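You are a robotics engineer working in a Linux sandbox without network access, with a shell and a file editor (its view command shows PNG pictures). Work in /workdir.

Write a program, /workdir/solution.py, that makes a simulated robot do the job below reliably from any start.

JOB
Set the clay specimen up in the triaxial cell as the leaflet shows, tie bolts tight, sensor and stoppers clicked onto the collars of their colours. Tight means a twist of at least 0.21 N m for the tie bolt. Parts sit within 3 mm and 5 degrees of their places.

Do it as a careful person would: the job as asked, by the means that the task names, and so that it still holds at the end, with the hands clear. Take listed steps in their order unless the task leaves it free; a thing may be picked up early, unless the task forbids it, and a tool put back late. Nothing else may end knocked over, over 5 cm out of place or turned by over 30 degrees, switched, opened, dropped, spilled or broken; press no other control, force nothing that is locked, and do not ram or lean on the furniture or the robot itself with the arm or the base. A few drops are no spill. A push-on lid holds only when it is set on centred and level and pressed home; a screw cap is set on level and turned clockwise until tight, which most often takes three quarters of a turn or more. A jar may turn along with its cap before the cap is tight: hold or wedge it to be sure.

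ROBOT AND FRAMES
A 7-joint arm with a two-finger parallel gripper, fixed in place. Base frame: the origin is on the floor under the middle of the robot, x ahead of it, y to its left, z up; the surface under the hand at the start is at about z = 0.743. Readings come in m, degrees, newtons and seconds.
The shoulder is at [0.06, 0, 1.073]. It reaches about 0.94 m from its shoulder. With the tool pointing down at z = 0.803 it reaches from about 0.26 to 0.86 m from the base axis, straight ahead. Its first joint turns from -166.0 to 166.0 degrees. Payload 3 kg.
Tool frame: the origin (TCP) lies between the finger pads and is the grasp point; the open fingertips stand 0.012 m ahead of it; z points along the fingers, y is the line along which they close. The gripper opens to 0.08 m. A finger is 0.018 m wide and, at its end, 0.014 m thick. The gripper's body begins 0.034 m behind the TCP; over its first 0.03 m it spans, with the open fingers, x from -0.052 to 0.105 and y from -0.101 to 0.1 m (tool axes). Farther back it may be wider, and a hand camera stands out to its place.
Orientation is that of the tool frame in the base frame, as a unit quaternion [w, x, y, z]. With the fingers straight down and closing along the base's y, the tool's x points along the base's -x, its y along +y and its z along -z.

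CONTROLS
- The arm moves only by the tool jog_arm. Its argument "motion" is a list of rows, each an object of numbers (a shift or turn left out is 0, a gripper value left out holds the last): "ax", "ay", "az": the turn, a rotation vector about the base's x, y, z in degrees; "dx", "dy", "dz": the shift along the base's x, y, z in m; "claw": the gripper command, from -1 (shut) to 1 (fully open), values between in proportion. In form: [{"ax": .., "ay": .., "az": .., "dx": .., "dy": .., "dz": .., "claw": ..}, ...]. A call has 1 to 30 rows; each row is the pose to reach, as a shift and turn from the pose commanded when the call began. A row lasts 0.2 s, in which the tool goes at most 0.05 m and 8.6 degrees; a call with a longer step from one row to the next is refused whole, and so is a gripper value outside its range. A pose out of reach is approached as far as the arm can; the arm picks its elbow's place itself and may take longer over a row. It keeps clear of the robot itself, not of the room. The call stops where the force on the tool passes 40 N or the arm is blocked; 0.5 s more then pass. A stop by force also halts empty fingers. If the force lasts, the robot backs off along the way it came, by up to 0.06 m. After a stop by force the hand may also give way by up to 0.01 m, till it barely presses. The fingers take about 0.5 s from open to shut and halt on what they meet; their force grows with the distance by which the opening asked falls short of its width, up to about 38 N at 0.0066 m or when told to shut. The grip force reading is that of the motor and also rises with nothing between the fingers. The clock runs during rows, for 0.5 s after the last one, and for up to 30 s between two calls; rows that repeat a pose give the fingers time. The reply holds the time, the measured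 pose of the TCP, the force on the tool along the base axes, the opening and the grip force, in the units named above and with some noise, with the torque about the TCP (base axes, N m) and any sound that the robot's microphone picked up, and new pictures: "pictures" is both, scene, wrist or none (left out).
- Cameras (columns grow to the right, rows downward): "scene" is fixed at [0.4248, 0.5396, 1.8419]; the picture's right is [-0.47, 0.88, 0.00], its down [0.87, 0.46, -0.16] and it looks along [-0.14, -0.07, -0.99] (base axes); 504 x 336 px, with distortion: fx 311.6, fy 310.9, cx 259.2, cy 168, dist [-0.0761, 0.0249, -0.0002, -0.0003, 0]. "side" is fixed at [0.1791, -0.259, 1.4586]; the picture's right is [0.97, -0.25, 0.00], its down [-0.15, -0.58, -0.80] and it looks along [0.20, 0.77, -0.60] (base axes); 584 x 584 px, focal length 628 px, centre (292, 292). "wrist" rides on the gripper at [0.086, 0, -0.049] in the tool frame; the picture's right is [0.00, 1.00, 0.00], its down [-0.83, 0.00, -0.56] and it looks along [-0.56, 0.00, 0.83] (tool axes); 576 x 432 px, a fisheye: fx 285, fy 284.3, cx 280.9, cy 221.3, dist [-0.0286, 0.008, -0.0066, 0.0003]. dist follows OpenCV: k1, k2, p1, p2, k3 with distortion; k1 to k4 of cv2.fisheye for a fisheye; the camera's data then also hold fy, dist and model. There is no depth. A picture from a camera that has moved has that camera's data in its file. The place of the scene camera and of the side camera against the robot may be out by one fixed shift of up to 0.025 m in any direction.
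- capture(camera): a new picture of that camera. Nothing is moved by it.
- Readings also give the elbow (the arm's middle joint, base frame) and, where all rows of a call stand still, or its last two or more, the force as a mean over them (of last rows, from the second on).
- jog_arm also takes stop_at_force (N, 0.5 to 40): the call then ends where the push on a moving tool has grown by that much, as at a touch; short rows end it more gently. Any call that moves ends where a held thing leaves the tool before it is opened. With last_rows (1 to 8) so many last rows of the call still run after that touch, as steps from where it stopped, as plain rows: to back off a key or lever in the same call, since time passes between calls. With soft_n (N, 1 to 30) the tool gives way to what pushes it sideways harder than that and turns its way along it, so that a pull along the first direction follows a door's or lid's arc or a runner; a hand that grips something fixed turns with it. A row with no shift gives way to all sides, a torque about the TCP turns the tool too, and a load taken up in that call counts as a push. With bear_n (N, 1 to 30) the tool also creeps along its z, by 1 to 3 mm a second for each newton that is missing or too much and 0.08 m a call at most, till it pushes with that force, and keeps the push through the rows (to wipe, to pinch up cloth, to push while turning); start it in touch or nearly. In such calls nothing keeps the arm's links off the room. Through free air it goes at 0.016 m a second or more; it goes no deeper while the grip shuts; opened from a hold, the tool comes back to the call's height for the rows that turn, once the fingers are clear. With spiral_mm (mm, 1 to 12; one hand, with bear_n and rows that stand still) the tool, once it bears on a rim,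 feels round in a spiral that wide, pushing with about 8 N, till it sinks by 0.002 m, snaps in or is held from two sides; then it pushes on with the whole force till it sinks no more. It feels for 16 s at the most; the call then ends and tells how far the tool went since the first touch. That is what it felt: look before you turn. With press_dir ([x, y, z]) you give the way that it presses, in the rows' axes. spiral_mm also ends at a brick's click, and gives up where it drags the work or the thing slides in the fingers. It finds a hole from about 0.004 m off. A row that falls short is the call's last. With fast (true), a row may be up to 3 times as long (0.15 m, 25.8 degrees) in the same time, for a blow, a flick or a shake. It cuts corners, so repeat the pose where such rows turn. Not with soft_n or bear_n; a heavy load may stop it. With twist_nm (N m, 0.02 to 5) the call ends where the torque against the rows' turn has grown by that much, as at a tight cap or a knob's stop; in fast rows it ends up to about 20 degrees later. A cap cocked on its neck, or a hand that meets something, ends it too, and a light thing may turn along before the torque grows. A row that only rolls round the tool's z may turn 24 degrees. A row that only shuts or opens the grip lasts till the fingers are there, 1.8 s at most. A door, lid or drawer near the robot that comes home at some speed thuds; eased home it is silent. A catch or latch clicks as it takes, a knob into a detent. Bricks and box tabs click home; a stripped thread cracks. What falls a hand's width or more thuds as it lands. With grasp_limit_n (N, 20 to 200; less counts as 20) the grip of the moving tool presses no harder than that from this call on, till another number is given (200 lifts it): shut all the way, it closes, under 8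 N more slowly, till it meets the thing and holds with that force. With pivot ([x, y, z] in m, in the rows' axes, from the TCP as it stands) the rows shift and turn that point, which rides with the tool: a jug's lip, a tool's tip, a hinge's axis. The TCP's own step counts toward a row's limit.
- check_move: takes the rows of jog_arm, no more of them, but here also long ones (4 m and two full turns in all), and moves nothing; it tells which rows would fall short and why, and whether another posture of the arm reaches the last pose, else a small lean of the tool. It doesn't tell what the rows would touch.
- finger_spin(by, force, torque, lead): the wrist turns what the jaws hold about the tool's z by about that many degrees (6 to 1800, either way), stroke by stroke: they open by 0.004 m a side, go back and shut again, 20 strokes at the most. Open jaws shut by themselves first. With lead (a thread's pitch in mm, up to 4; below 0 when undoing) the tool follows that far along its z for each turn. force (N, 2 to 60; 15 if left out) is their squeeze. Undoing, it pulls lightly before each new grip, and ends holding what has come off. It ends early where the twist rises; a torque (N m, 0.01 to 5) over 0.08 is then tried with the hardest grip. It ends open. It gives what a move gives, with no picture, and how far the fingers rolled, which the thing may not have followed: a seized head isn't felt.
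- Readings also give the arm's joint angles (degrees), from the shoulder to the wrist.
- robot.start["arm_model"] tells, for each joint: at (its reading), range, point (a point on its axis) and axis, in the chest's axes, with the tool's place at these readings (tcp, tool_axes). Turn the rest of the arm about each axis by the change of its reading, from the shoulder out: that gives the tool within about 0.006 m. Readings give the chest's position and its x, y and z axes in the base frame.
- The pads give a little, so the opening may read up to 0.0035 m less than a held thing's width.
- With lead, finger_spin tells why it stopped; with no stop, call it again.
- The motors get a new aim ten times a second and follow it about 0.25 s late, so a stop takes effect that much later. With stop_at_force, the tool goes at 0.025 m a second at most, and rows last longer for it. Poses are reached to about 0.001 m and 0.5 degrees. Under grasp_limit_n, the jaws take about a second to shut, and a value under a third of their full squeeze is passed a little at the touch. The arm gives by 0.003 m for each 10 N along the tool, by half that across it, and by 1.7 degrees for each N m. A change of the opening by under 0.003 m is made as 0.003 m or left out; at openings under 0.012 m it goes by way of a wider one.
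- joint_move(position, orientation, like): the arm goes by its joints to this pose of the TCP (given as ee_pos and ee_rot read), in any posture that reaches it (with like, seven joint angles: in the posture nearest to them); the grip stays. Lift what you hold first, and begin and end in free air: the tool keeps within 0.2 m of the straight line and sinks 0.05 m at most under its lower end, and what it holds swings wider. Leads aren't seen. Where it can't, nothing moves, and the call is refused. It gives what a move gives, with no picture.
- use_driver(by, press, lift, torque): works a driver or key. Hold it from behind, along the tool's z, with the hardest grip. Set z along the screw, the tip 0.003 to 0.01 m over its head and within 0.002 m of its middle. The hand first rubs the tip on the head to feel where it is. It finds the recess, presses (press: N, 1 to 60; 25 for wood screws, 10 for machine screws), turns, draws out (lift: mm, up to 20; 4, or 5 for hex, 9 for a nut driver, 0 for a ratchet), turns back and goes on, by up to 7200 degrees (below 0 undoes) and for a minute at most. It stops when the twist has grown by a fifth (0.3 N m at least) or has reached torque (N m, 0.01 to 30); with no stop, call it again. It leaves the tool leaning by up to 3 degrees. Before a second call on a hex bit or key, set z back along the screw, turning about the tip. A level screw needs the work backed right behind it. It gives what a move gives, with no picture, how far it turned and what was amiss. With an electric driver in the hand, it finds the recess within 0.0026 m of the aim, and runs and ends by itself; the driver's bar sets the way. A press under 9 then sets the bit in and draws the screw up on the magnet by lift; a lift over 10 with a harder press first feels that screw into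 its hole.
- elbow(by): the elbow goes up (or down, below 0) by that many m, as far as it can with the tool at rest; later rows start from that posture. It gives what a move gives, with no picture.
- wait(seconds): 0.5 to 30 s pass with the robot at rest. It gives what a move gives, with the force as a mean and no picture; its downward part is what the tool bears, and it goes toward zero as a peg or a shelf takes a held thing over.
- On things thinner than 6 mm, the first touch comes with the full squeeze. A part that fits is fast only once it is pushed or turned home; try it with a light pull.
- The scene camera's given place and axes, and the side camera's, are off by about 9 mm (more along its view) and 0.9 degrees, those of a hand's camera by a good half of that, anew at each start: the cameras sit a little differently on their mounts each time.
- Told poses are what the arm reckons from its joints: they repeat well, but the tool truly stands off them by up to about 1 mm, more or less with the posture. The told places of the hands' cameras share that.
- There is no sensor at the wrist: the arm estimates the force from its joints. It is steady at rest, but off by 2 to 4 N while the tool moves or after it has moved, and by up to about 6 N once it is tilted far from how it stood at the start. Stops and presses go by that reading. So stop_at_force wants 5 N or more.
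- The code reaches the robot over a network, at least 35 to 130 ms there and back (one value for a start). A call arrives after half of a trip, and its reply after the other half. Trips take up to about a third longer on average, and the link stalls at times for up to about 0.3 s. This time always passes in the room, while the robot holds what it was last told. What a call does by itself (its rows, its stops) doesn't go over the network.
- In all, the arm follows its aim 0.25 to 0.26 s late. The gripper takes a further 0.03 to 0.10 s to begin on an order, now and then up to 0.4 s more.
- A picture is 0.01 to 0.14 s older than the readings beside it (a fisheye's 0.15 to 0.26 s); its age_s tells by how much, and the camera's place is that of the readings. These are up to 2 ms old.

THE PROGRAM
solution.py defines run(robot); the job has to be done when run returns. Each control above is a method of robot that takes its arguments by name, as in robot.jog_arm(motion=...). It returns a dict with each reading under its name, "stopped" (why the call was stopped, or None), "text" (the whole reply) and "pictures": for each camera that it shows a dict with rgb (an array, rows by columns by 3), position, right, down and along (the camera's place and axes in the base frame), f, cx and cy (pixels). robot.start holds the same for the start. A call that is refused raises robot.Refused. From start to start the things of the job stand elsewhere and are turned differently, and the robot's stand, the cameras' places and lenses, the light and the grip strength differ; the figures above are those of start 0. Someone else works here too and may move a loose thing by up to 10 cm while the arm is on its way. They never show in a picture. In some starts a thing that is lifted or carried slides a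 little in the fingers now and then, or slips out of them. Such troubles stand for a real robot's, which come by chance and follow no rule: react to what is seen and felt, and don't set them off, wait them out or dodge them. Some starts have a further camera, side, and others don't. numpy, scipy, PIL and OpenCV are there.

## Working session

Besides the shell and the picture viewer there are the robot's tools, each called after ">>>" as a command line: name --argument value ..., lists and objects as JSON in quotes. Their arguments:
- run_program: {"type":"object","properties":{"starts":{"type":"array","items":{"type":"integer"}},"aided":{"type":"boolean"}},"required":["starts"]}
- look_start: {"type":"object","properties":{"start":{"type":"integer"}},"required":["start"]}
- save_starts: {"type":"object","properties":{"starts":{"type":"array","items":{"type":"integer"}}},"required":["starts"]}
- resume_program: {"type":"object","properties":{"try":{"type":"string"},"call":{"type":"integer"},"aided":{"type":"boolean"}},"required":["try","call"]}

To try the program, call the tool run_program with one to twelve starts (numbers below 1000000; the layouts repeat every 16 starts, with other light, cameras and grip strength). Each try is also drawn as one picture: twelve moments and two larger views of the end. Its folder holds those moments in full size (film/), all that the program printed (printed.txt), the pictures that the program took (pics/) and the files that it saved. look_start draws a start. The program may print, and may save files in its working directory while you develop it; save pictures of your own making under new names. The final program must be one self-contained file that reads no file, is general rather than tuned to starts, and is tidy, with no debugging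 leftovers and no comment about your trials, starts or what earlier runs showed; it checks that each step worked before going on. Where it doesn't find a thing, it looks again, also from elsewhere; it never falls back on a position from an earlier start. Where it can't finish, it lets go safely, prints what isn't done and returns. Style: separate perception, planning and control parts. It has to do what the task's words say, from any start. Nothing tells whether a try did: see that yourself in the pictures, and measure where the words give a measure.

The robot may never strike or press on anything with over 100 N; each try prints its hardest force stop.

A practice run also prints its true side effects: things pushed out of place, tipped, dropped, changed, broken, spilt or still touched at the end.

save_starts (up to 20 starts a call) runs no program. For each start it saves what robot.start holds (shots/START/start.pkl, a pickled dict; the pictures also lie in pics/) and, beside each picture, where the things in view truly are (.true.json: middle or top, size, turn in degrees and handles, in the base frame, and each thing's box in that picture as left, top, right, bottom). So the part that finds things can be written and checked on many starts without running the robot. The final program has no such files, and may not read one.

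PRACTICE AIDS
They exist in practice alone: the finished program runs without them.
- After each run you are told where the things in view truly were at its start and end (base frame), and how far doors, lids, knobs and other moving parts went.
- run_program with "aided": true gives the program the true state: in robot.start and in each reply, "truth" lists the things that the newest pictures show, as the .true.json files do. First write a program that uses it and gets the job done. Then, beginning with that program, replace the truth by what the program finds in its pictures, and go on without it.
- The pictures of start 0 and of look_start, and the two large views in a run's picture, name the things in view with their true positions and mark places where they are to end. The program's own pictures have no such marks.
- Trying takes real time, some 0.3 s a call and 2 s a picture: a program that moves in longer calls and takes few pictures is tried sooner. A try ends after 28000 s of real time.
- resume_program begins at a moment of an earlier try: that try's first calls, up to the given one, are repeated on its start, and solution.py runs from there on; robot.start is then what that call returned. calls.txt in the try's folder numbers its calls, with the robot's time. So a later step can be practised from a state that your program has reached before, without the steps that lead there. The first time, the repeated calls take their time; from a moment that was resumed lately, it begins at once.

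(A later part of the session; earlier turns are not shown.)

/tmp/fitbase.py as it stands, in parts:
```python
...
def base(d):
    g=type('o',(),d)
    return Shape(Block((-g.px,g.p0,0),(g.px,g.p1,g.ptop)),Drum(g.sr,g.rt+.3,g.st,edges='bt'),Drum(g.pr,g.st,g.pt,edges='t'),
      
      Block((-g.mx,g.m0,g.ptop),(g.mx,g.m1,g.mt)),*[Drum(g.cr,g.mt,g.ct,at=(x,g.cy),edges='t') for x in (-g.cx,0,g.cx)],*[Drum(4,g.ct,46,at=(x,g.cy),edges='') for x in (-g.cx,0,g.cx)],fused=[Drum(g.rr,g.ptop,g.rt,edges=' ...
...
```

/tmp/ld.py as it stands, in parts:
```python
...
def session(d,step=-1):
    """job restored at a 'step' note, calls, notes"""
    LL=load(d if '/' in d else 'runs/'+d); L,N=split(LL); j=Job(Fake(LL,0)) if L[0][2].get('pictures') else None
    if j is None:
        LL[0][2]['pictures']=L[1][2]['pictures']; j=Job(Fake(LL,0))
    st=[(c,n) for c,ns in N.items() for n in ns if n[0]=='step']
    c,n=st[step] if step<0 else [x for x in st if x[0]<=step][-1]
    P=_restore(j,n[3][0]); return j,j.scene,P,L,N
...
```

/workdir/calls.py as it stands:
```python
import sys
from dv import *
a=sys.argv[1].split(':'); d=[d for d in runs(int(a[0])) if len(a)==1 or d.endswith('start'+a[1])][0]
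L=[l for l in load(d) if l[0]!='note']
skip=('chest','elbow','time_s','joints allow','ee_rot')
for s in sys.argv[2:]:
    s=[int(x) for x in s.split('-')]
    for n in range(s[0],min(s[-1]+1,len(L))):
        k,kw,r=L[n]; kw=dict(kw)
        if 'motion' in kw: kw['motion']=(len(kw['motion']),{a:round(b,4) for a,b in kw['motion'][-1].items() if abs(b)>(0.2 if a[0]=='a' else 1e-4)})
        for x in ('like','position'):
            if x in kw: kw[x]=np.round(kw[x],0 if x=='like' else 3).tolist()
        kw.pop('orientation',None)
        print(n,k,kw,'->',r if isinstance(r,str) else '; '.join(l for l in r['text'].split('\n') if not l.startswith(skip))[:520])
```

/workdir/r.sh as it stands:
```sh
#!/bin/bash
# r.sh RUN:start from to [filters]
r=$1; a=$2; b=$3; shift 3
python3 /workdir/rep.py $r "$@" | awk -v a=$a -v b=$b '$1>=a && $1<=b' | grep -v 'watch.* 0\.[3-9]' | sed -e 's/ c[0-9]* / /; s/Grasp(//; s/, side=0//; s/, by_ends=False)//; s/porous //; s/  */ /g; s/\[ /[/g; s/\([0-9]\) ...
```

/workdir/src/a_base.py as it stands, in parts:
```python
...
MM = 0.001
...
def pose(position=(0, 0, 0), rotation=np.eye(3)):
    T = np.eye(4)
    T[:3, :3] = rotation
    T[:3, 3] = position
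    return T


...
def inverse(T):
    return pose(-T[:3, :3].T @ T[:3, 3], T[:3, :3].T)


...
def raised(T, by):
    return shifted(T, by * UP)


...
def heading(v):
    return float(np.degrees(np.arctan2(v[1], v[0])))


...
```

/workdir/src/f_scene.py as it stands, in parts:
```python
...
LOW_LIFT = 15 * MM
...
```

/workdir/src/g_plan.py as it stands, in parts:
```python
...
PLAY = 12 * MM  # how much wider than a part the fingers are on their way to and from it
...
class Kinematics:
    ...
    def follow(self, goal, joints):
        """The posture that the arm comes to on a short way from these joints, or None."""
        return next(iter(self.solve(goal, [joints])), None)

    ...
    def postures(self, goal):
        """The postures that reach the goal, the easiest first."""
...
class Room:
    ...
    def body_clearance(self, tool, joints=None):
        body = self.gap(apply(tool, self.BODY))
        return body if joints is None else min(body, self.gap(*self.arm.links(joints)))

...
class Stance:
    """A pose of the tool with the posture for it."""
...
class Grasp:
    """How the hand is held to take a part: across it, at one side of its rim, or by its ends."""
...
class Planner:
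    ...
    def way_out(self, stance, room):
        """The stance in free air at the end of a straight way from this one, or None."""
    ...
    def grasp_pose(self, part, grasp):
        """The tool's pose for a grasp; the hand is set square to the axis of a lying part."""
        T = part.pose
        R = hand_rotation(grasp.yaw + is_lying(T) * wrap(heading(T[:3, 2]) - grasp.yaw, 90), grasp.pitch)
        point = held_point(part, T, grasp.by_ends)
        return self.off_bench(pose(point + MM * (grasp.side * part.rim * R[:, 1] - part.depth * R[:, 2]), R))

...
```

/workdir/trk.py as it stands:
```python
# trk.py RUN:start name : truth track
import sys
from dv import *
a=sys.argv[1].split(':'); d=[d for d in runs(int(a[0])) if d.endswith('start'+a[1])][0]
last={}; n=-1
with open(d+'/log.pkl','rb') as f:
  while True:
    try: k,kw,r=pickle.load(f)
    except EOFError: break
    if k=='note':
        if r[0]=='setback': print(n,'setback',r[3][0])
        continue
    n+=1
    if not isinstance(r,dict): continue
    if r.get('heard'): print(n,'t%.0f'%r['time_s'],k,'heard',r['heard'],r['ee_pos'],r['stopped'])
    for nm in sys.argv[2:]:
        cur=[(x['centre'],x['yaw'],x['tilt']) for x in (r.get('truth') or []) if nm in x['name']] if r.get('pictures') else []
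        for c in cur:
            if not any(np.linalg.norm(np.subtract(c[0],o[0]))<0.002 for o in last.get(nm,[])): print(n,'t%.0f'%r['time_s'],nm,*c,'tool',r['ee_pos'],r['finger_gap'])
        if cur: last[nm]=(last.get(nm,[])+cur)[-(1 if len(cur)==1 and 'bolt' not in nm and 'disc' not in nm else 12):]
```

View /workdir/tmp/a.png

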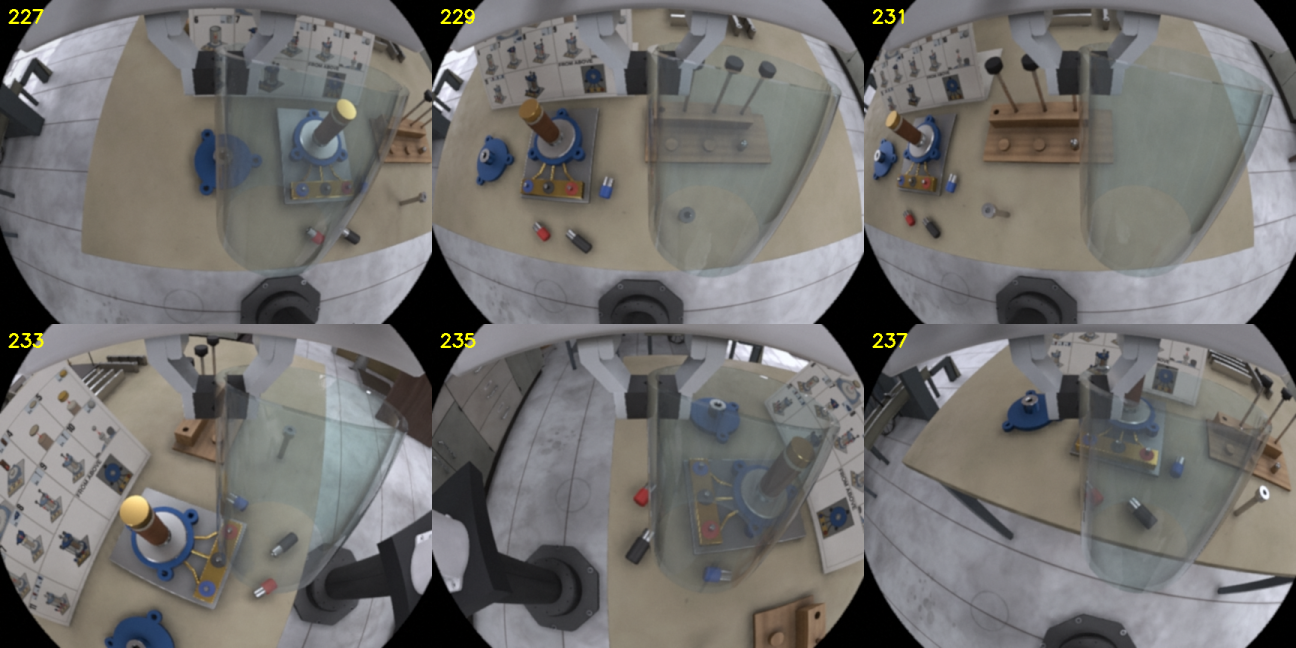

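```bash
cd /workdir && python3 trk.py 20:2 bolt | head -6; python3 calls.py 20:2 245-248 | cut -c1-420; cat > /tmp/p1.py <<'E'
exec(open('/tmp/ld.py').read())
j,S,P,L,N=session('020_start9',-1); pl=j.planner
b=P['tie bolt 1']; print(b.pose[:3,3],(inverse(S.base.pose)@S.leaflet.pose)[:3,3], heading(S.base.pose[:3,1]))
room=pl.room(b.width*MM+PLAY,b)
for yaw in range(0,360,30):
    T=pl.grasp_pose(b,Grasp(yaw)); ps=pl.arm.postures(T)
    print(yaw,round(room.body_clearance(T)/MM),len(ps),ps[0].round() if ps else '', ps and pl.arm.follow(raised(T,LOW_LIFT),ps[0]) is not None, ps and bool(pl.way_out(Stance(T,ps[0]),pl.room(b.width*MM+PLAY))))
E
python3 /tmp/p1.py; ./r.sh 20:9 270 300 set down
```

```text
0 t0 bolt [0.74, 0.257, 0.829] 8.0 1 tool [0.3885, 0.1325, 1.1198] 0.08
0 t0 bolt [0.748, 0.197, 0.829] 8.0 1 tool [0.3885, 0.1325, 1.1198] 0.08
0 t0 bolt [0.756, 0.138, 0.829] 8.0 1 tool [0.3885, 0.1325, 1.1198] 0.08
249 setback the tie bolt 1 slipped out of the fingers
287 setback the tie bolt 1 was not found
323 setback the tie bolt 1 was not found
245 jog_arm {'motion': (2, {'dy': 0.0004, 'dz': -0.0399}), 'stop_at_force': 10} -> ee_pos: [0.743, 0.2579, 0.9164]; ft_force: [0.0, -0.7, 0.2]; wrist_torque: [-0.01, 0.02, -0.04]; finger_gap: 0.0396; gripper_force: 0.1; joint angles: [22.2, 47.6, 0.0, 68.1, -6.3, 72.3, -35.6]
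246 jog_arm {'motion': (2, {}), 'pictures': 'wrist'} -> ee_pos: [0.743, 0.2579, 0.9163]; ft_force: [-0.1, -0.7, 0.1]; mean force: [-0.06, -0.76, 0.16]; wrist_torque: [-0.01, 0.02, -0.03]; finger_gap: 0.0396; gripper_force: 0.0; joint angles: [22.2, 47.6, 0.0, 68.1, -6.3, 72.2, -35.6]
247 jog_arm {'motion': (1, {'dx': -0.0006, 'dy': 0.0002, 'dz': -0.0003}), 'stop_at_force': 10} -> ee_pos: [0.7419, 0.2586, 0.9161]; ft_force: [-0.6, -0.7, 0.1]; wrist_torque: [-0.06, -0.13, 0.02]; finger_gap: 0.0396; gripper_force: 0.1; joint angles: [22.4, 47.8, -0.2, 67.7, -6.4, 72.8, -34.9]
248 jog_arm {'motion': (4, {'claw': -1.0}), 'grasp_limit_n': 200} -> ee_pos: [0.7417, 0.2585, 0.916]; ft_force: [-0.4, -0.8, -0.7]; mean force: [-0.57, -0.77, -0.56]; wrist_torque: [-0.07, -0.06, -0.09]; finger_gap: 0.0273; gripper_force: 23.1; joint angles: [22.6, 47.5, -0.3, 68.3, -6.7, 72.3, -34.7]
[0.447 0.661 0.776] [-0.087  0.125  0.   ] 44.510845552156425
0 33 15 [60. 48. -0. 64. -0. 68. 60.] True True
30 40 15 [60. 48. -0. 64. -0. 68. 30.] True True
60 40 15 [60. 48. -0. 64. -0. 68. -0.] True True
90 33 15 [ 60.  48.  -0.  64.  -0.  68. -30.] True True
120 33 15 [ 60.  48.  -0.  64.  -0.  68. -60.] True True
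150 33 15 [ 60.  48.  -0.  64.  -0.  68. -90.] True True
180 33 15 [  60.   48.   -0.   64.   -0.   68. -120.] True True
210 40 15 [  60.   48.   -0.   64.   -0.   68. -150.] True True
240 40 15 [  60.   48.   -0.   64.   -0.   68. -180.] True True
270 33 4 [  41.   52.   32.   63.  -26.   71. -199.] True True
300 33 4 [ 79.  52. -32.  63.  26.  71. 109.] True True
330 33 15 [60. 48. -0. 64. -0. 68. 90.] True True
275 t548 set tie bolt 1 [58 39 1 82 2 46 -11]
285 t574 down tie bolt 1 [0 0.4 0.7] [0 0 0] [-0.6, 1.3, -2.2]
292 t587 step set the tie bolt 2 in 
```

```bash
cd /workdir && python3 calls.py 20:2 249 | cut -c1-620; python3 calls.py 20:6 333 | cut -c1-620; ./r.sh 20:1 300 710 gauge spin seat click press down | cut -c1-125 | head -75
```

```text
249 jog_arm {'motion': (7, {'dz': 0.048})} -> ee_pos: [0.7419, 0.258, 0.9594]; ft_force: [-0.5, 1.0, -0.6]; wrist_torque: [-0.23, 0.11, 0.15]; finger_gap: 0.0; gripper_force: 18.1; joint angles: [22.5, 45.1, -0.2, 66.1, -6.7, 76.7, -35.1]; stopped in row 7: the held thing left the tool; the commanded pose is now the measured one
333 jog_arm {'motion': (2, {}), 'pictures': 'wrist'} -> ee_pos: [0.5905, -0.2207, 1.0779]; ft_force: [1.9, -0.2, 3.4]; mean force: [1.2, 0.13, 2.82]; wrist_torque: [0.05, 0.06, 0.1]; finger_gap: 0.0; gripper_force: 17.6; joint angles: [-24.9, 18.6, 1.4, 89.9, 2.8, 93.2, 8.5]; stopped in row 1: the held thing left the tool; the commanded pose is now the measured one
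307 t589 down tie bolt 2 [0.3 -0.1 -0.2] [0 0 0] [1.1, -0.3, 1.5]
314 t600 seat tie bolt 2 err [-0.2 -0.3 -0.1] tilt 0.2/0 0.537 [0.3 -0.5 -0.1] 0.195
337 t648 down tie bolt 3 [0.5 -0.9 0 ] [0 0 0] [0.8, -2.1, 0.5]
344 t660 seat tie bolt 3 err [0.1 0.4 -0.4] tilt 0.1/0 0.54 [0.4 -0.1 -0.5] 0.171
347 t665 gauge tie bolt 1 err [-0.1 -0.5 -0.9] tilt 0.0/0 0.623 moved [0 0.1 0 ] 0.0
350 t730 spin tie bolt 1 False 0.25
351 t731 gauge tie bolt 1 err [-0 -0.6 -0.8] tilt 0.0/0 0.649 moved [0.1 -0 -3.9] 0.0
354 t792 spin tie bolt 1 False 0.25
355 t793 gauge tie bolt 1 err [0.2 -0.7 -0.9] tilt 0.0/0 0.634 moved [0.3 -0.1 -6.9] 0.0
357 STOP finger_spin the twist at the wrist rose to the torque asked for
358 t840 spin tie bolt 1 True 0.25
359 t840 gauge tie bolt 1 err [-0.2 -0.5 -1.1] tilt 0.0/0 0.781 moved [-0 0 -8.1] 0.0
362 t846 gauge tie bolt 2 err [-0.2 -0.1 0.4] tilt 0.0/0 0.471 moved [0.1 0 0.3] 0.0
365 t910 spin tie bolt 2 False 0.25
366 t911 gauge tie bolt 2 err [-0.1 -0.2 0.1] tilt 0.0/0 0.668 moved [0.1 -0.1 -3 ] 0.0
369 t973 spin tie bolt 2 False 0.25
370 t974 gauge tie bolt 2 err [-0 -0.2 -0.3] tilt 0.0/0 0.566 moved [0.2 -0.1 -6.3] 0.0
372 STOP finger_spin the twist at the wrist rose to the torque asked for
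373 t1003 spin tie bolt 2 True 0.25
374 t1004 gauge tie bolt 2 err [-0.3 -0.2 -0.1] tilt 0.0/0 0.578 moved [0 -0.1 -7.1] 0.0
378 t1011 gauge tie bolt 3 err [-0.4 0.4 0.4] tilt 0.0/0 0.562 moved [0 -0 0.4] 0.0
381 t1075 spin tie bolt 3 False 0.25
382 t1076 gauge tie bolt 3 err [-0.3 0.4 -0.7] tilt 0.0/0 0.616 moved [0.1 -0 -3.7] 0.0
385 t1137 spin tie bolt 3 False 0.25
386 t1138 gauge tie bolt 3 err [-0.3 0.4 -0.6] tilt 0.0/0 0.66 moved [0.1 -0 -6.6] 0.0
388 STOP finger_spin the twist at the wrist rose to the torque asked for
389 t1173 spin tie bolt 3 True 0.25
390 t1174 gauge tie bolt 3 err [-0.3 0.5 0.4] tilt 0.0/0 0.799 moved [0.1 0 -6.6] 0.0
393 t1179 gauge tie bolt 1 err [-0.1 0.5 -0.4] tilt 0.0/0 0.715 moved [0 0.1 -7.4] 0.0
395 STOP finger_spin the twist at the wrist rose to the torque asked for
396 t1210 spin tie bolt 1 True 0.38
397 t1211 gauge tie bolt 1 err [-0.2 0.4 0 ] tilt 0.0/0 0.724 moved [-0 -0.1 -7 ] 0.0
401 t1217 gauge tie bolt 2 err [-0.3 -0.1 0.9] tilt 0.0/0 0.599 moved [0 -0 -6.1] 0.0
404 t1293 spin tie bolt 2 False 0.38
405 t1294 gauge tie bolt 2 err [-0.2 -0.2 0 ] tilt 0.0/0 0.653 moved [0.1 -0.1 -7 ] 0.0
407 STOP finger_spin the twist at the wrist rose to the torque asked for
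408 t1332 spin tie bolt 2 True 0.38
409 t1333 gauge tie bolt 2 err [-0.3 0.1 -0.5] tilt 0.0/0 0.614 moved [-0 0.2 -7.6] 0.0
413 t1339 gauge tie bolt 3 err [-0.4 0.5 -1.1] tilt 0.0/0 0.516 moved [0 0.1 -8.1] 0.0
415 STOP finger_spin the twist at the wrist rose to the torque asked for
416 t1421 spin tie bolt 3 True 0.38
417 t1422 gauge tie bolt 3 err [0.5 0.5 -1.3] tilt 0.0/0 0.637 moved [-0.1 0 -8.3] 0.0
442 t1460 down loading piston [0.4 -0.4 44.8] [0 0 0] [2.0, -0.7, 1.0]
443 t1464 press loading piston [1.2 -0.6 6.7] [-0.5, -1.0, 13.2]
444 t1465 press loading piston [1.3 -0.5 0.7] [-1.5, -0.9, 14.4]
445 t1466 press loading piston [1.3 -0.5 0.2] [-2.2, -0.9, 16.5]
452 t1482 seat loading piston err [1 0.4 -1.2] tilt 1.6/1 0.69 [1.5 0 -0.3] 1.57
473 t1515 down steel ball [0.2 -0.6 3.4] [0 0 0] [1.5, -1.2, -0.2]
477 t1519 down steel ball [-0.3 -0.3 3.7] [0 0 0] [1.4, -0.2, 0.4]
481 t1524 down steel ball [0.4 0.4 2.9] [1.6 0 0 ] [0.0, -0.3, 6.2]
484 t1527 down steel ball [-0.3 0.4 3.3] [-1.6 0 0 ] [1.5, 0.6, 0.0]
487 t1531 down steel ball [0.1 -0.2 3.4] [0.8 1.4 0 ] [0.2, 0.7, 0.5]
490 t1535 down steel ball [-0.1 -0 3.2] [-0.8 -1.4 0 ] [-0.2, 0.3, 1.1]
493 t1538 down steel ball [0.3 0.2 3.1] [-0.8 1.4 0 ] [0.5, -1.0, 0.3]
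496 t1542 down steel ball [0.7 0.1 2.4] [0.8 -1.4 0 ] [2.2, -1.1, 5.3]
499 t1545 down steel ball [0.2 0.1 2.6] [2.8 1.6 0 ] [0.0, -1.4, 0.1]
502 t1549 down steel ball [0.4 0.4 3.1] [0 3.2 0 ] [0.2, -1.8, 0.0]
505 t1552 down steel ball [0.3 -0.6 3.2] [-2.8 1.6 0 ] [0.6, -1.1, 0.3]
508 t1556 down steel ball [0.8 -0 3.2] [-2.8 -1.6 0 ] [0.1, -1.3, 0.7]
511 t1559 down steel ball [0.5 -0.1 2.9] [-0 -3.2 0 ] [0.6, -1.1, 0.7]
514 t1563 down steel ball [-0.2 0.7 1.4] [2.8 -1.6 0 ] [1.0, -1.8, 4.4]
521 t1579 seat steel ball err [-0 -0.3 -1.2] tilt 0.1/1 0.43 [0.1 0.3 -0.2] 0.727
548 t1620 down blue stopper [-0.3 -0.3 14 ] [0 0 0] [0.2, -2.0, 1.8]
552 t1625 down blue stopper [-0.4 -0.1 14.1] [0 0 0] [0.3, -1.2, 1.3]
556 t1630 down blue stopper [0.1 -0.9 13.1] [1.6 0 0 ] [0.9, -1.2, 0.0]
559 t1633 down blue stopper [-0.4 0.2 14 ] [-1.6 0 0 ] [0.4, -1.3, 0.4]
562 t1636 down blue stopper [-0.3 -0.3 14.1] [0.8 1.4 0 ] [0.2, -1.0, 1.0]
565 t1640 down blue stopper [0.6 0.1 14.2] [-0.8 -1.4 0 ] [0.2, -1.0, 1.7]
568 t1643 down blue stopper [-0.6 -0.3 14.1] [-0.8 1.4 0 ] [1.2, -1.0, 1.9]
571 t1647 down blue stopper [0.7 -1.1 12.5] [0.8 -1.4 0 ] [1.9, -2.1, 1.7]
574 t1650 down blue stopper [0 -0.6 14.1] [2.8 1.6 0 ] [1.4, -1.5, 1.4]
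577 t1653 down blue stopper [0.1 0.1 14.1] [0 3.2 0 ] [0.8, -0.8, 2.0]
580 t1657 down blue stopper [0.1 0.4 14.2] [-2.8 1.6 0 ] [1.6, -0.9, 1.6]
583 t1660 down blue stopper [0.1 0.3 14 ] [-2.8 -1.6 0 ] [0.7, -1.5, 1.5]
586 t1664 down blue stopper [-0.5 -0.2 14.1] [-0 -3.2 0 ] [1.0, -2.0, 1.4]
```

```bash
cd /workdir && ls -la . src && cat mk.sh && wc -l src/*
```

```text
.:
total 204
drwxr-xr-x  9 agent agent  4096 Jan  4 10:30 .
drwxr-xr-x 22 root  root   4096 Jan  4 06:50 ..
-rw-r--r--  1 agent agent   794 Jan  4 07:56 calls.py
-rw-r--r--  1 agent agent  1161 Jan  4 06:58 ctl.py
-rw-r--r--  1 agent agent  2305 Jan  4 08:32 dv.py
-rw-r--r--  1 agent agent   467 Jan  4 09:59 ed.py
-rw-r--r--  1 agent agent  1110 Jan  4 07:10 exp1.py
-rw-r--r--  1 agent agent   965 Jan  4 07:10 exp2.py
-rw-r--r--  1 agent agent  1210 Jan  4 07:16 exp3.py
-rw-r--r--  1 agent agent   674 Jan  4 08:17 exp4.py
-rw-r--r--  1 agent agent  1413 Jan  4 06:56 geo.py
-rwxr-xr-x  1 agent agent   150 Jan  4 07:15 mk.sh
drwxr-xr-x  4 agent agent  4096 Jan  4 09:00 old
drwxr-xr-x  2 agent agent  4096 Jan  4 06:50 pics
-rw-r--r--  1 agent agent   476 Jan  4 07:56 pics.py
-rwxr-xr-x  1 agent agent   332 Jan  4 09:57 r.sh
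-rw-r--r--  1 agent agent  2605 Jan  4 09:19 rec.py
-rw-r--r--  1 agent agent  2149 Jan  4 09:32 rep.py
-rw-r--r--  1 agent agent  1822 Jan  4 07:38 replay.py
drwxr-xr-x 54 agent agent  4096 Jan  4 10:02 runs
drwxr-xr-x 38 agent agent  4096 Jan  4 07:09 shots
-rw-r--r--  1 agent agent 97159 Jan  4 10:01 solution.py
drwxr-xr-x  2 agent agent  4096 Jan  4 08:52 src
drwxr-xr-x  3 agent agent  4096 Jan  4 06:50 start0
-rw-r--r--  1 agent agent   728 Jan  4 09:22 stats.py
drwxr-xr-x  2 agent agent  4096 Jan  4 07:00 tmp
-rw-r--r--  1 agent agent   973 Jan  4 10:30 trk.py

src:
total 120
drwxr-xr-x 2 agent agent  4096 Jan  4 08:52 .
drwxr-xr-x 9 agent agent  4096 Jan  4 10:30 ..
-rw-r--r-- 1 agent agent  2742 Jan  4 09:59 a_base.py
-rw-r--r-- 1 agent agent  8849 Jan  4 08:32 b_solids.py
-rw-r--r-- 1 agent agent  3292 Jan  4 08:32 c_parts.py
-rw-r--r-- 1 agent agent  2857 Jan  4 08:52 c_things.py
-rw-r--r-- 1 agent agent  8689 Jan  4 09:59 d_view.py
-rw-r--r-- 1 agent agent 10352 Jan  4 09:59 e_fit.py
-rw-r--r-- 1 agent agent 16202 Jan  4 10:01 f_scene.py
-rw-r--r-- 1 agent agent 21329 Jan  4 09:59 g_plan.py
-rw-r--r-- 1 agent agent  3256 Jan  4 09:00 h_arm.py
-rw-r--r-- 1 agent agent 16986 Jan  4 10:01 i_job.py
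#!/bin/bash
# usage: mk.sh extra files...
cd /workdir; cat src/*.py "$@" > solution.py; python3 -c "import ast;ast.parse(open('solution.py').read())"
  121 src/a_base.py
  204 src/b_solids.py
   73 src/c_parts.py
   62 src/c_things.py
  175 src/d_view.py
  203 src/e_fit.py
  326 src/f_scene.py
  428 src/g_plan.py
   90 src/h_arm.py
  365 src/i_job.py
 2047 total
```

```bash
cd /workdir && cat src/i_job*
```

```text
# ======================================================================================
# The job
# ======================================================================================

# Where the survey looks, in the cell base's frame: x, y, and the hand's yaw and pitch.
SURVEY = [(0, -0.03, 90, -22), (0, -0.05, 190, -3), (-0.2, -0.05, 160, -5), (-0.4, -0.03, 90, -15),
          (-0.2, -0.03, 90, -15), (0.2, -0.03, 90, -15), (0.4, -0.03, 90, -15), (0.15, -0.05, 20, -5)]
# Where a part is tried next after it has landed on the edge of its seat.
SIDESTEPS = [radius * MM * direction(angle) for radius, angles in (
    (0, (0, 0)), (1.6, (0, 180, 60, 240, 120, 300)), (3.2, range(30, 360, 60))) for angle in angles]
TORQUES = (0.25, 0.38)  # N m: the tie bolts are drawn up in two rounds
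TOUCH = 7  # N
FIRM_PUSH = 32  # N
MOST_TRIES = 8


class Job:
    """The leaflet's steps, each checked before the next."""

    def __init__(self, robot):
        self.arm = Arm(robot)
        self.scene = Scene(self.arm.tool, robot.start["pictures"]["wrist"])
        self.planner = Planner(robot.start, self.scene)
        self.torques = dict.fromkeys(self.scene.kinds["bolts"], 0.0)

    # ---- moving

    def room(self, gap=None):
        return self.planner.room(gap or self.arm.gap, self.scene.held, self.scene.grip)

    def check(self, arrived=True):
        """Makes sure that the last move ran through, and that the load is still there."""
        scene, part = self.scene, self.scene.held
        if part and not self.arm.holds(span(part, scene.grip)):
            scene.release(self.arm.tool @ scene.grip)
            scene.lose(part)
            raise Failure(f"the {part.name} slipped out of the fingers")
        if not arrived:
            raise Failure(f"the arm was stopped: {self.arm.stopped}")

    def back_off(self):
        """Takes the hand into free air."""
        start = self.arm.stance
        end = self.planner.way_out(start, self.room())
        if end is not start:
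            self.check(self.arm.line(end.tool if end else raised(start.tool, 0.06), 0.06))

    def swing(self, joints):
        """Goes to a posture by the joints or, where the robot refuses that, feels its way along the same path."""
        start, tool_pose = self.arm.stance.joints, self.planner.arm.tool_pose
        try:
            return self.arm.swing(tool_pose(joints), joints)
        except Failure:
            path = np.linspace(start, joints, int(np.abs(joints - start).max() / 10) + 2)[1:]
            return all(self.arm.line(tool_pose(posture), stop_at_force=10) for posture in path)

    def travel(self, stance, gap=None):
        """Goes to the stance, or to where the straight way to it begins."""
        self.back_off()
        if gap is not None and abs(gap - self.arm.gap) > 2 * MM:
            self.arm.set_gap(gap)
            self.back_off()
        room = self.room()
        end = self.planner.way_out(stance, room)
        if end is None:
            raise Failure("the hand has no way in")
        for joints in self.planner.route(self.arm.stance, end, room):
            self.check(self.swing(joints))

    # ---- looking

    def look(self):
        view = self.scene.view(self.arm.picture(), self.arm.tool, self.arm.gap)
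        self.check()
        if self.scene.held:
            self.scene.measure_grip(view)
        return view

    def look_at(self, point, yaws, pitch, away, hidden_by=()):
        """Views of the point with the hand turned to each of the yaws, as far as the arm can."""
        gap, views = None if self.scene.held else WIDE_OPEN, []
        for yaw in yaws:
            stance = self.planner.viewpoint(point, yaw, pitch, away, self.room(gap), hidden_by)
            if stance:
                self.travel(stance, gap)
                views.append(self.look())
        return views

    def give_up_on(self, things):
        """Backs off from things that are not where they were taken to be."""
        self.back_off()
        for thing in things:
            self.scene.lose(thing)
        raise Failure(f"the {things[0].name} had left its place")

    def watch(self, views):
        """Makes sure that nothing in view has been moved."""
        for view in views:
            gone = self.scene.missing(view)
            if gone:
                self.give_up_on(gone)

    def sight_base(self):
        """The base's rough pose from the fixed camera, with the arm turned aside if it is in the way."""
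        found, joints = [], self.arm.stance.joints
        for swing in (0, -35, 35):
            if swing:
                aside = joints + swing * np.eye(7)[0]
                self.travel(Stance(self.planner.arm.tool_pose(aside), aside))
            found.append(find_base(View(self.arm.picture("scene")), self.scene.bench))
            if found[-1][0] > self.scene.base.sure:
                break
        return at_height(max(found, key=lambda result: result[0])[1], self.scene.bench)

    def survey(self):
        """Views of the whole bench, from which the large things on it are found."""
        scene, views = self.scene, []
        base = scene.base.last_seen if scene.base.pose is None else scene.base.pose
        rough = self.sight_base() if base is None else base
        for x, y, yaw, pitch in SURVEY:
            views += self.look_at(apply(rough, (x, y, 0)), [heading(rough[:3, 0]) + yaw], pitch, 0.42)
        if views and base is None:
            scene.calibrate(views)
        if views and scene.base.pose is not None:
            scene.find_furnishings(views)
        if scene.lost and not (views and scene.lost[0] in scene.parts):
            raise Failure(f"the {scene.lost[0].name} was not found")
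        return views

    def look_closer(self, radius):
        """Looks for each lost thing round its last place; gives the views."""
        scene, views = self.scene, []
        for thing in scene.lost:
            if thing.last_seen is not None:
                point = at_height(thing.last_seen, scene.bench + 0.02)[:3, 3]
                near = [view for view in best_views(views, point, 4) if view.pixel_size(point) < 1.2 * MM]
                if len(near) < 3:
                    near = self.look_at(point, self.planner.arm.bearing(point) + np.array([70, 0, -70]), -5, 0.25)
                    views += near
                if near and (thing not in scene.parts or scene.lost[0] in scene.parts):
                    scene.search(thing, near, radius)
        return views

    def find_lost(self):
        """Looks for what is lost, near by at first and then everywhere."""
        scene, views = self.scene, self.look_closer(0.2)
        if scene.lost:
            views += self.survey()
        for _ in range(2):
            scene.guess(views)
            views += self.look_closer(0.04)
        if scene.lost:
            raise Failure(f"the {scene.lost[0].name} was not found")

    def look_at_base(self, point, turns, away, hidden_by=()):
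        return self.look_at(point, heading(self.scene.base.pose[:3, 1]) + np.array(turns), 0, away, hidden_by)

    def study_base(self):
        """Measures the base from near by, and reads its collars."""
        point = apply(self.scene.base.pose, (0, -0.01, 0.03))
        views = self.look_at_base(point, (0, 100), 0.38) + self.look_at_base(point, (60, 0, -60), 0.2)
        self.watch(views)
        if not self.scene.calibrate(views):
            raise Failure("the cell base could not be measured")
        self.scene.read_collars(views)

    def inspect(self, part):
        """Looks from two sides whether a part sits on its seat."""
        views = self.look_at_base(held_point(part, part.pose), (-45, 45), 0.18)
        self.scene.follow_base(views, 0.5 * MM)
        self.scene.check_seat(part, views)
        return part.seated

    # ---- handling

    def reach_for(self, part, grasp):
        """Brings the open fingers round a part, measuring it on the way."""
        views = []
        for reach in (6 * MM, 2 * MM):
            views.append(self.look())
            if not self.scene.confirm(part, views, reach):
                self.give_up_on([part])
            self.watch(views[-1:])
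            self.check(self.arm.line(self.planner.grasp_pose(part, grasp), stop_at_force=10))

    def pick(self, part, stance, grasp):
        note("pick", part.name, None, grasp, stance.joints.round())
        width, lift = span(part, inverse(stance.tool) @ part.pose), self.scene.lift(part)
        self.travel(stance, width + PLAY)
        self.reach_for(part, grasp)
        self.arm.shut(part.squeeze)
        note("gap", part.name, None, self.arm.gap, self.arm.reply["gripper_force"])
        if not self.arm.holds(width):
            self.arm.set_gap(width + PLAY)
            self.give_up_on([part])
        self.scene.take(part, self.arm.tool)
        self.check(self.arm.line(raised(self.arm.tool, lift), 0.04))

    def fetch(self, due):
        """Takes the part that is due, or one that has to make room, after a look at all round it."""
        part, stance, grasp = self.planner.next_pick(due)
        self.watch(self.look_at(held_point(part, part.pose), [grasp.yaw], 0, 0.26, self.scene.known(part)))
        self.pick(part, stance, grasp)

    def let_go(self, place, carrier=None):
        self.arm.set_gap(span(self.scene.held, self.scene.grip) + PLAY)
        self.scene.release(place, carrier)

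    def aim(self, place, view=None):
        """The tool's pose that brings the held part to a place, by a fresh look at it."""
        view = view or self.look()
        return place @ inverse(view.tool @ self.scene.grip) @ self.arm.tool

    def hover(self, stance, place, rise):
        """Brings the held part over its place."""
        planned = raised(stance.tool, rise)
        self.travel(Stance(planned, self.planner.arm.follow(planned, stance.joints)))
        for height in (rise + 3 * MM, rise - 3 * MM):
            view = self.look()
            self.watch([view])
            goal = self.aim(raised(place, height), view)
            if flat_distance(goal, planned) > 9 * MM or angle_between(goal[:3, 2], planned[:3, 2]) > 5:
                raise Failure(f"the {self.scene.held.name} slid in the fingers")
            self.check(self.arm.line(goal, 0.05))

    def lower(self, place, stiff=0.0):
        """Lowers the held part till it touches down; gives the tool's pose for its place."""
        part, arm = self.scene.held, self.arm
        goal = self.aim(place)
        for sidestep in SIDESTEPS:
            if part.shape is BOLT:  # its head is where it should be, so its tip is what has to move
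                trial = turned_about(goal, held_point(part, place), aligning(UP, part.hold * MM * UP - sidestep))
            else:
                trial = shifted(goal, sidestep)
            arm.line(at_height(trial, arm.tool[2, 3]))
            arm.line(raised(trial, -MM), 0.02 if part.rise > 60 else 0.008, stop_at_force=TOUCH)
            self.check()
            note("down", part.name, None, ((arm.tool[:3, 3] - trial[:3, 3]) / MM).round(1), (sidestep / MM).round(1), arm.reply["ft_force"])
            if arm.tool[2, 3] - trial[2, 3] < stiff + 2 * MM:
                return trial
            self.check(arm.line(raised(arm.tool, 5 * MM), 0.02))
            if not sidestep.any() and part.shape is not BOLT:
                goal = self.aim(place)
        self.check(arm.line(at_height(arm.tool, goal[2, 3] + part.rise * MM), 0.04))
        raise Failure(f"the {part.name} did not go down")

    def press(self, goal):
        """Pushes the held part on through a tight fit; each push makes up for the arm's give."""
        for _ in range(6):
            if self.arm.tool[2, 3] - goal[2, 3] > 0.4 * MM:
                self.arm.line(at_height(self.arm.tool, goal[2, 3] - 0.5 * MM), 0.012, stop_at_force=FIRM_PUSH)
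                note("press", self.scene.held.name, None, ((self.arm.tool[:3, 3] - goal[:3, 3]) / MM).round(1), self.arm.reply["ft_force"])

    def click(self, goal):
        """Pushes the held plug onto its nipple till it is heard to snap on."""
        for _ in range(8):
            self.arm.line(raised(self.arm.tool, -3 * MM), 0.008, stop_at_force=FIRM_PUSH)
            note("click", self.scene.held.name, None, ((self.arm.tool[:3, 3] - goal[:3, 3]) / MM).round(1), self.arm.reply["ft_force"], self.arm.reply.get("heard"))
            if self.arm.heard_click:
                self.arm.line(raised(self.arm.tool, self.arm.give))
                return
            if self.arm.push > FIRM_PUSH:
                break
        self.check(self.arm.line(at_height(self.arm.tool, goal[2, 3] + self.arm.give + self.scene.held.rise * MM)))
        raise Failure(f"the {self.scene.held.name} did not click on")

    def put_down(self):
        """Lays the held part on a free spot of the bench."""
        part = self.scene.held
        plan = self.planner.parking(part, self.scene.grip)
        if plan is None:
            raise Failure(f"there is no place to put the {part.name} down")
        stance, place = plan
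        note("park", part.name, None, place[:3, 3].round(3), stance.joints.round())
        self.hover(stance, place, LOW_LIFT)
        self.lower(place, 3 * MM)
        self.let_go(place)

    # ---- the steps

    def set_in(self, part):
        """Brings a part to its seat, or first to a place where it is better to take."""
        scene = self.scene
        if scene.held is None:
            self.fetch(part)
        self.look()
        plan = scene.held is part and self.planner.seating(part, scene.grip)
        if not plan:
            return self.put_down()
        stance, seat = plan
        note("set", part.name, None, stance.joints.round())
        self.hover(stance, seat, part.rise * MM)
        goal = self.lower(seat, part.stiff * MM)
        if part.stiff:
            (self.click if part in scene.kinds["plugs"] else self.press)(goal)
        self.let_go(seat, scene.base)
        if not self.inspect(part):
            raise Failure(f"the {part.name} does not sit right")

    def tighten(self, bolt, torque):
        """Screws a tie bolt down till it takes the torque."""
        plan = next(self.planner.takings(bolt, [Grasp(yaw) for yaw in range(0, 360, 15)], LOW_LIFT), None)
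        if plan is None:
            raise Failure(f"the hand has no room at the {bolt.name}")
        self.travel(plan[0], bolt.width * MM + PLAY)
        self.scene.gauge_bolt(bolt, self.look())
        for _ in range(5):
            grasp = Grasp(heading(-self.arm.tool[:3, 0]))
            self.check(self.arm.line(self.planner.grasp_pose(bolt, grasp), stop_at_force=10))
            tight = self.arm.screw(1800, torque)
            self.arm.set_gap(bolt.width * MM + PLAY)
            note("spin", bolt.name, None, tight, torque)
            if self.scene.gauge_bolt(bolt, self.look()) > THREAD - 1.5 * MM and tight:
                self.torques[bolt] = torque
                return
        raise Failure(f"the {bolt.name} did not come tight")

    def steps_left(self):
        """What remains to be done, in order, as (words, action)."""
        steps = []
        if any(part.seat is None for part in self.scene.parts):
            steps.append(("find the parts", self.study_base))
        for kind, parts in self.scene.kinds.items():
            steps += [(f"set the {part.name} in", functools.partial(self.set_in, part))
                      for part in parts if not part.seated]
            if kind == "bolts":
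                steps += [(f"tighten {bolt.name} to {torque} N m", functools.partial(self.tighten, bolt, torque))
                          for torque in TORQUES for bolt in parts if self.torques[bolt] < torque]
        return steps

    def do(self):
        tries, setbacks = collections.Counter(), collections.Counter()
        while self.steps_left():
            words, action = self.steps_left()[0]
            if tries[words] == MOST_TRIES:
                raise Failure(f"{MOST_TRIES} tries to {words} failed")
            self.planner.variety = setbacks[words]
            tries[words] += 1
            note("step", words, None, _dump(self))
            try:
                self.find_lost()
                action()
            except Failure as failure:
                setbacks[words] += 1
                print(f"Setback while trying to {words}: {failure}.")
                note("setback", words, None, str(failure))

    def clear_away(self):
        """Leaves the hand empty and well clear of the work."""
        if self.scene.held:
            self.put_down()
        self.back_off()
        if self.scene.base.pose is not None:
            self.look_at_base(self.scene.base.pose[:3, 3], [0], 0.5)


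def run(robot):
    job = Job(robot)
    for stage in (job.do, job.clear_away):
        try:
            stage()
        except Failure as failure:
            print(f"Gave up: {failure}.")
    left = [words for words, _ in job.steps_left()]
    print(f"Not done: {'; '.join(left)}." if left else "The cell is set up.")
```

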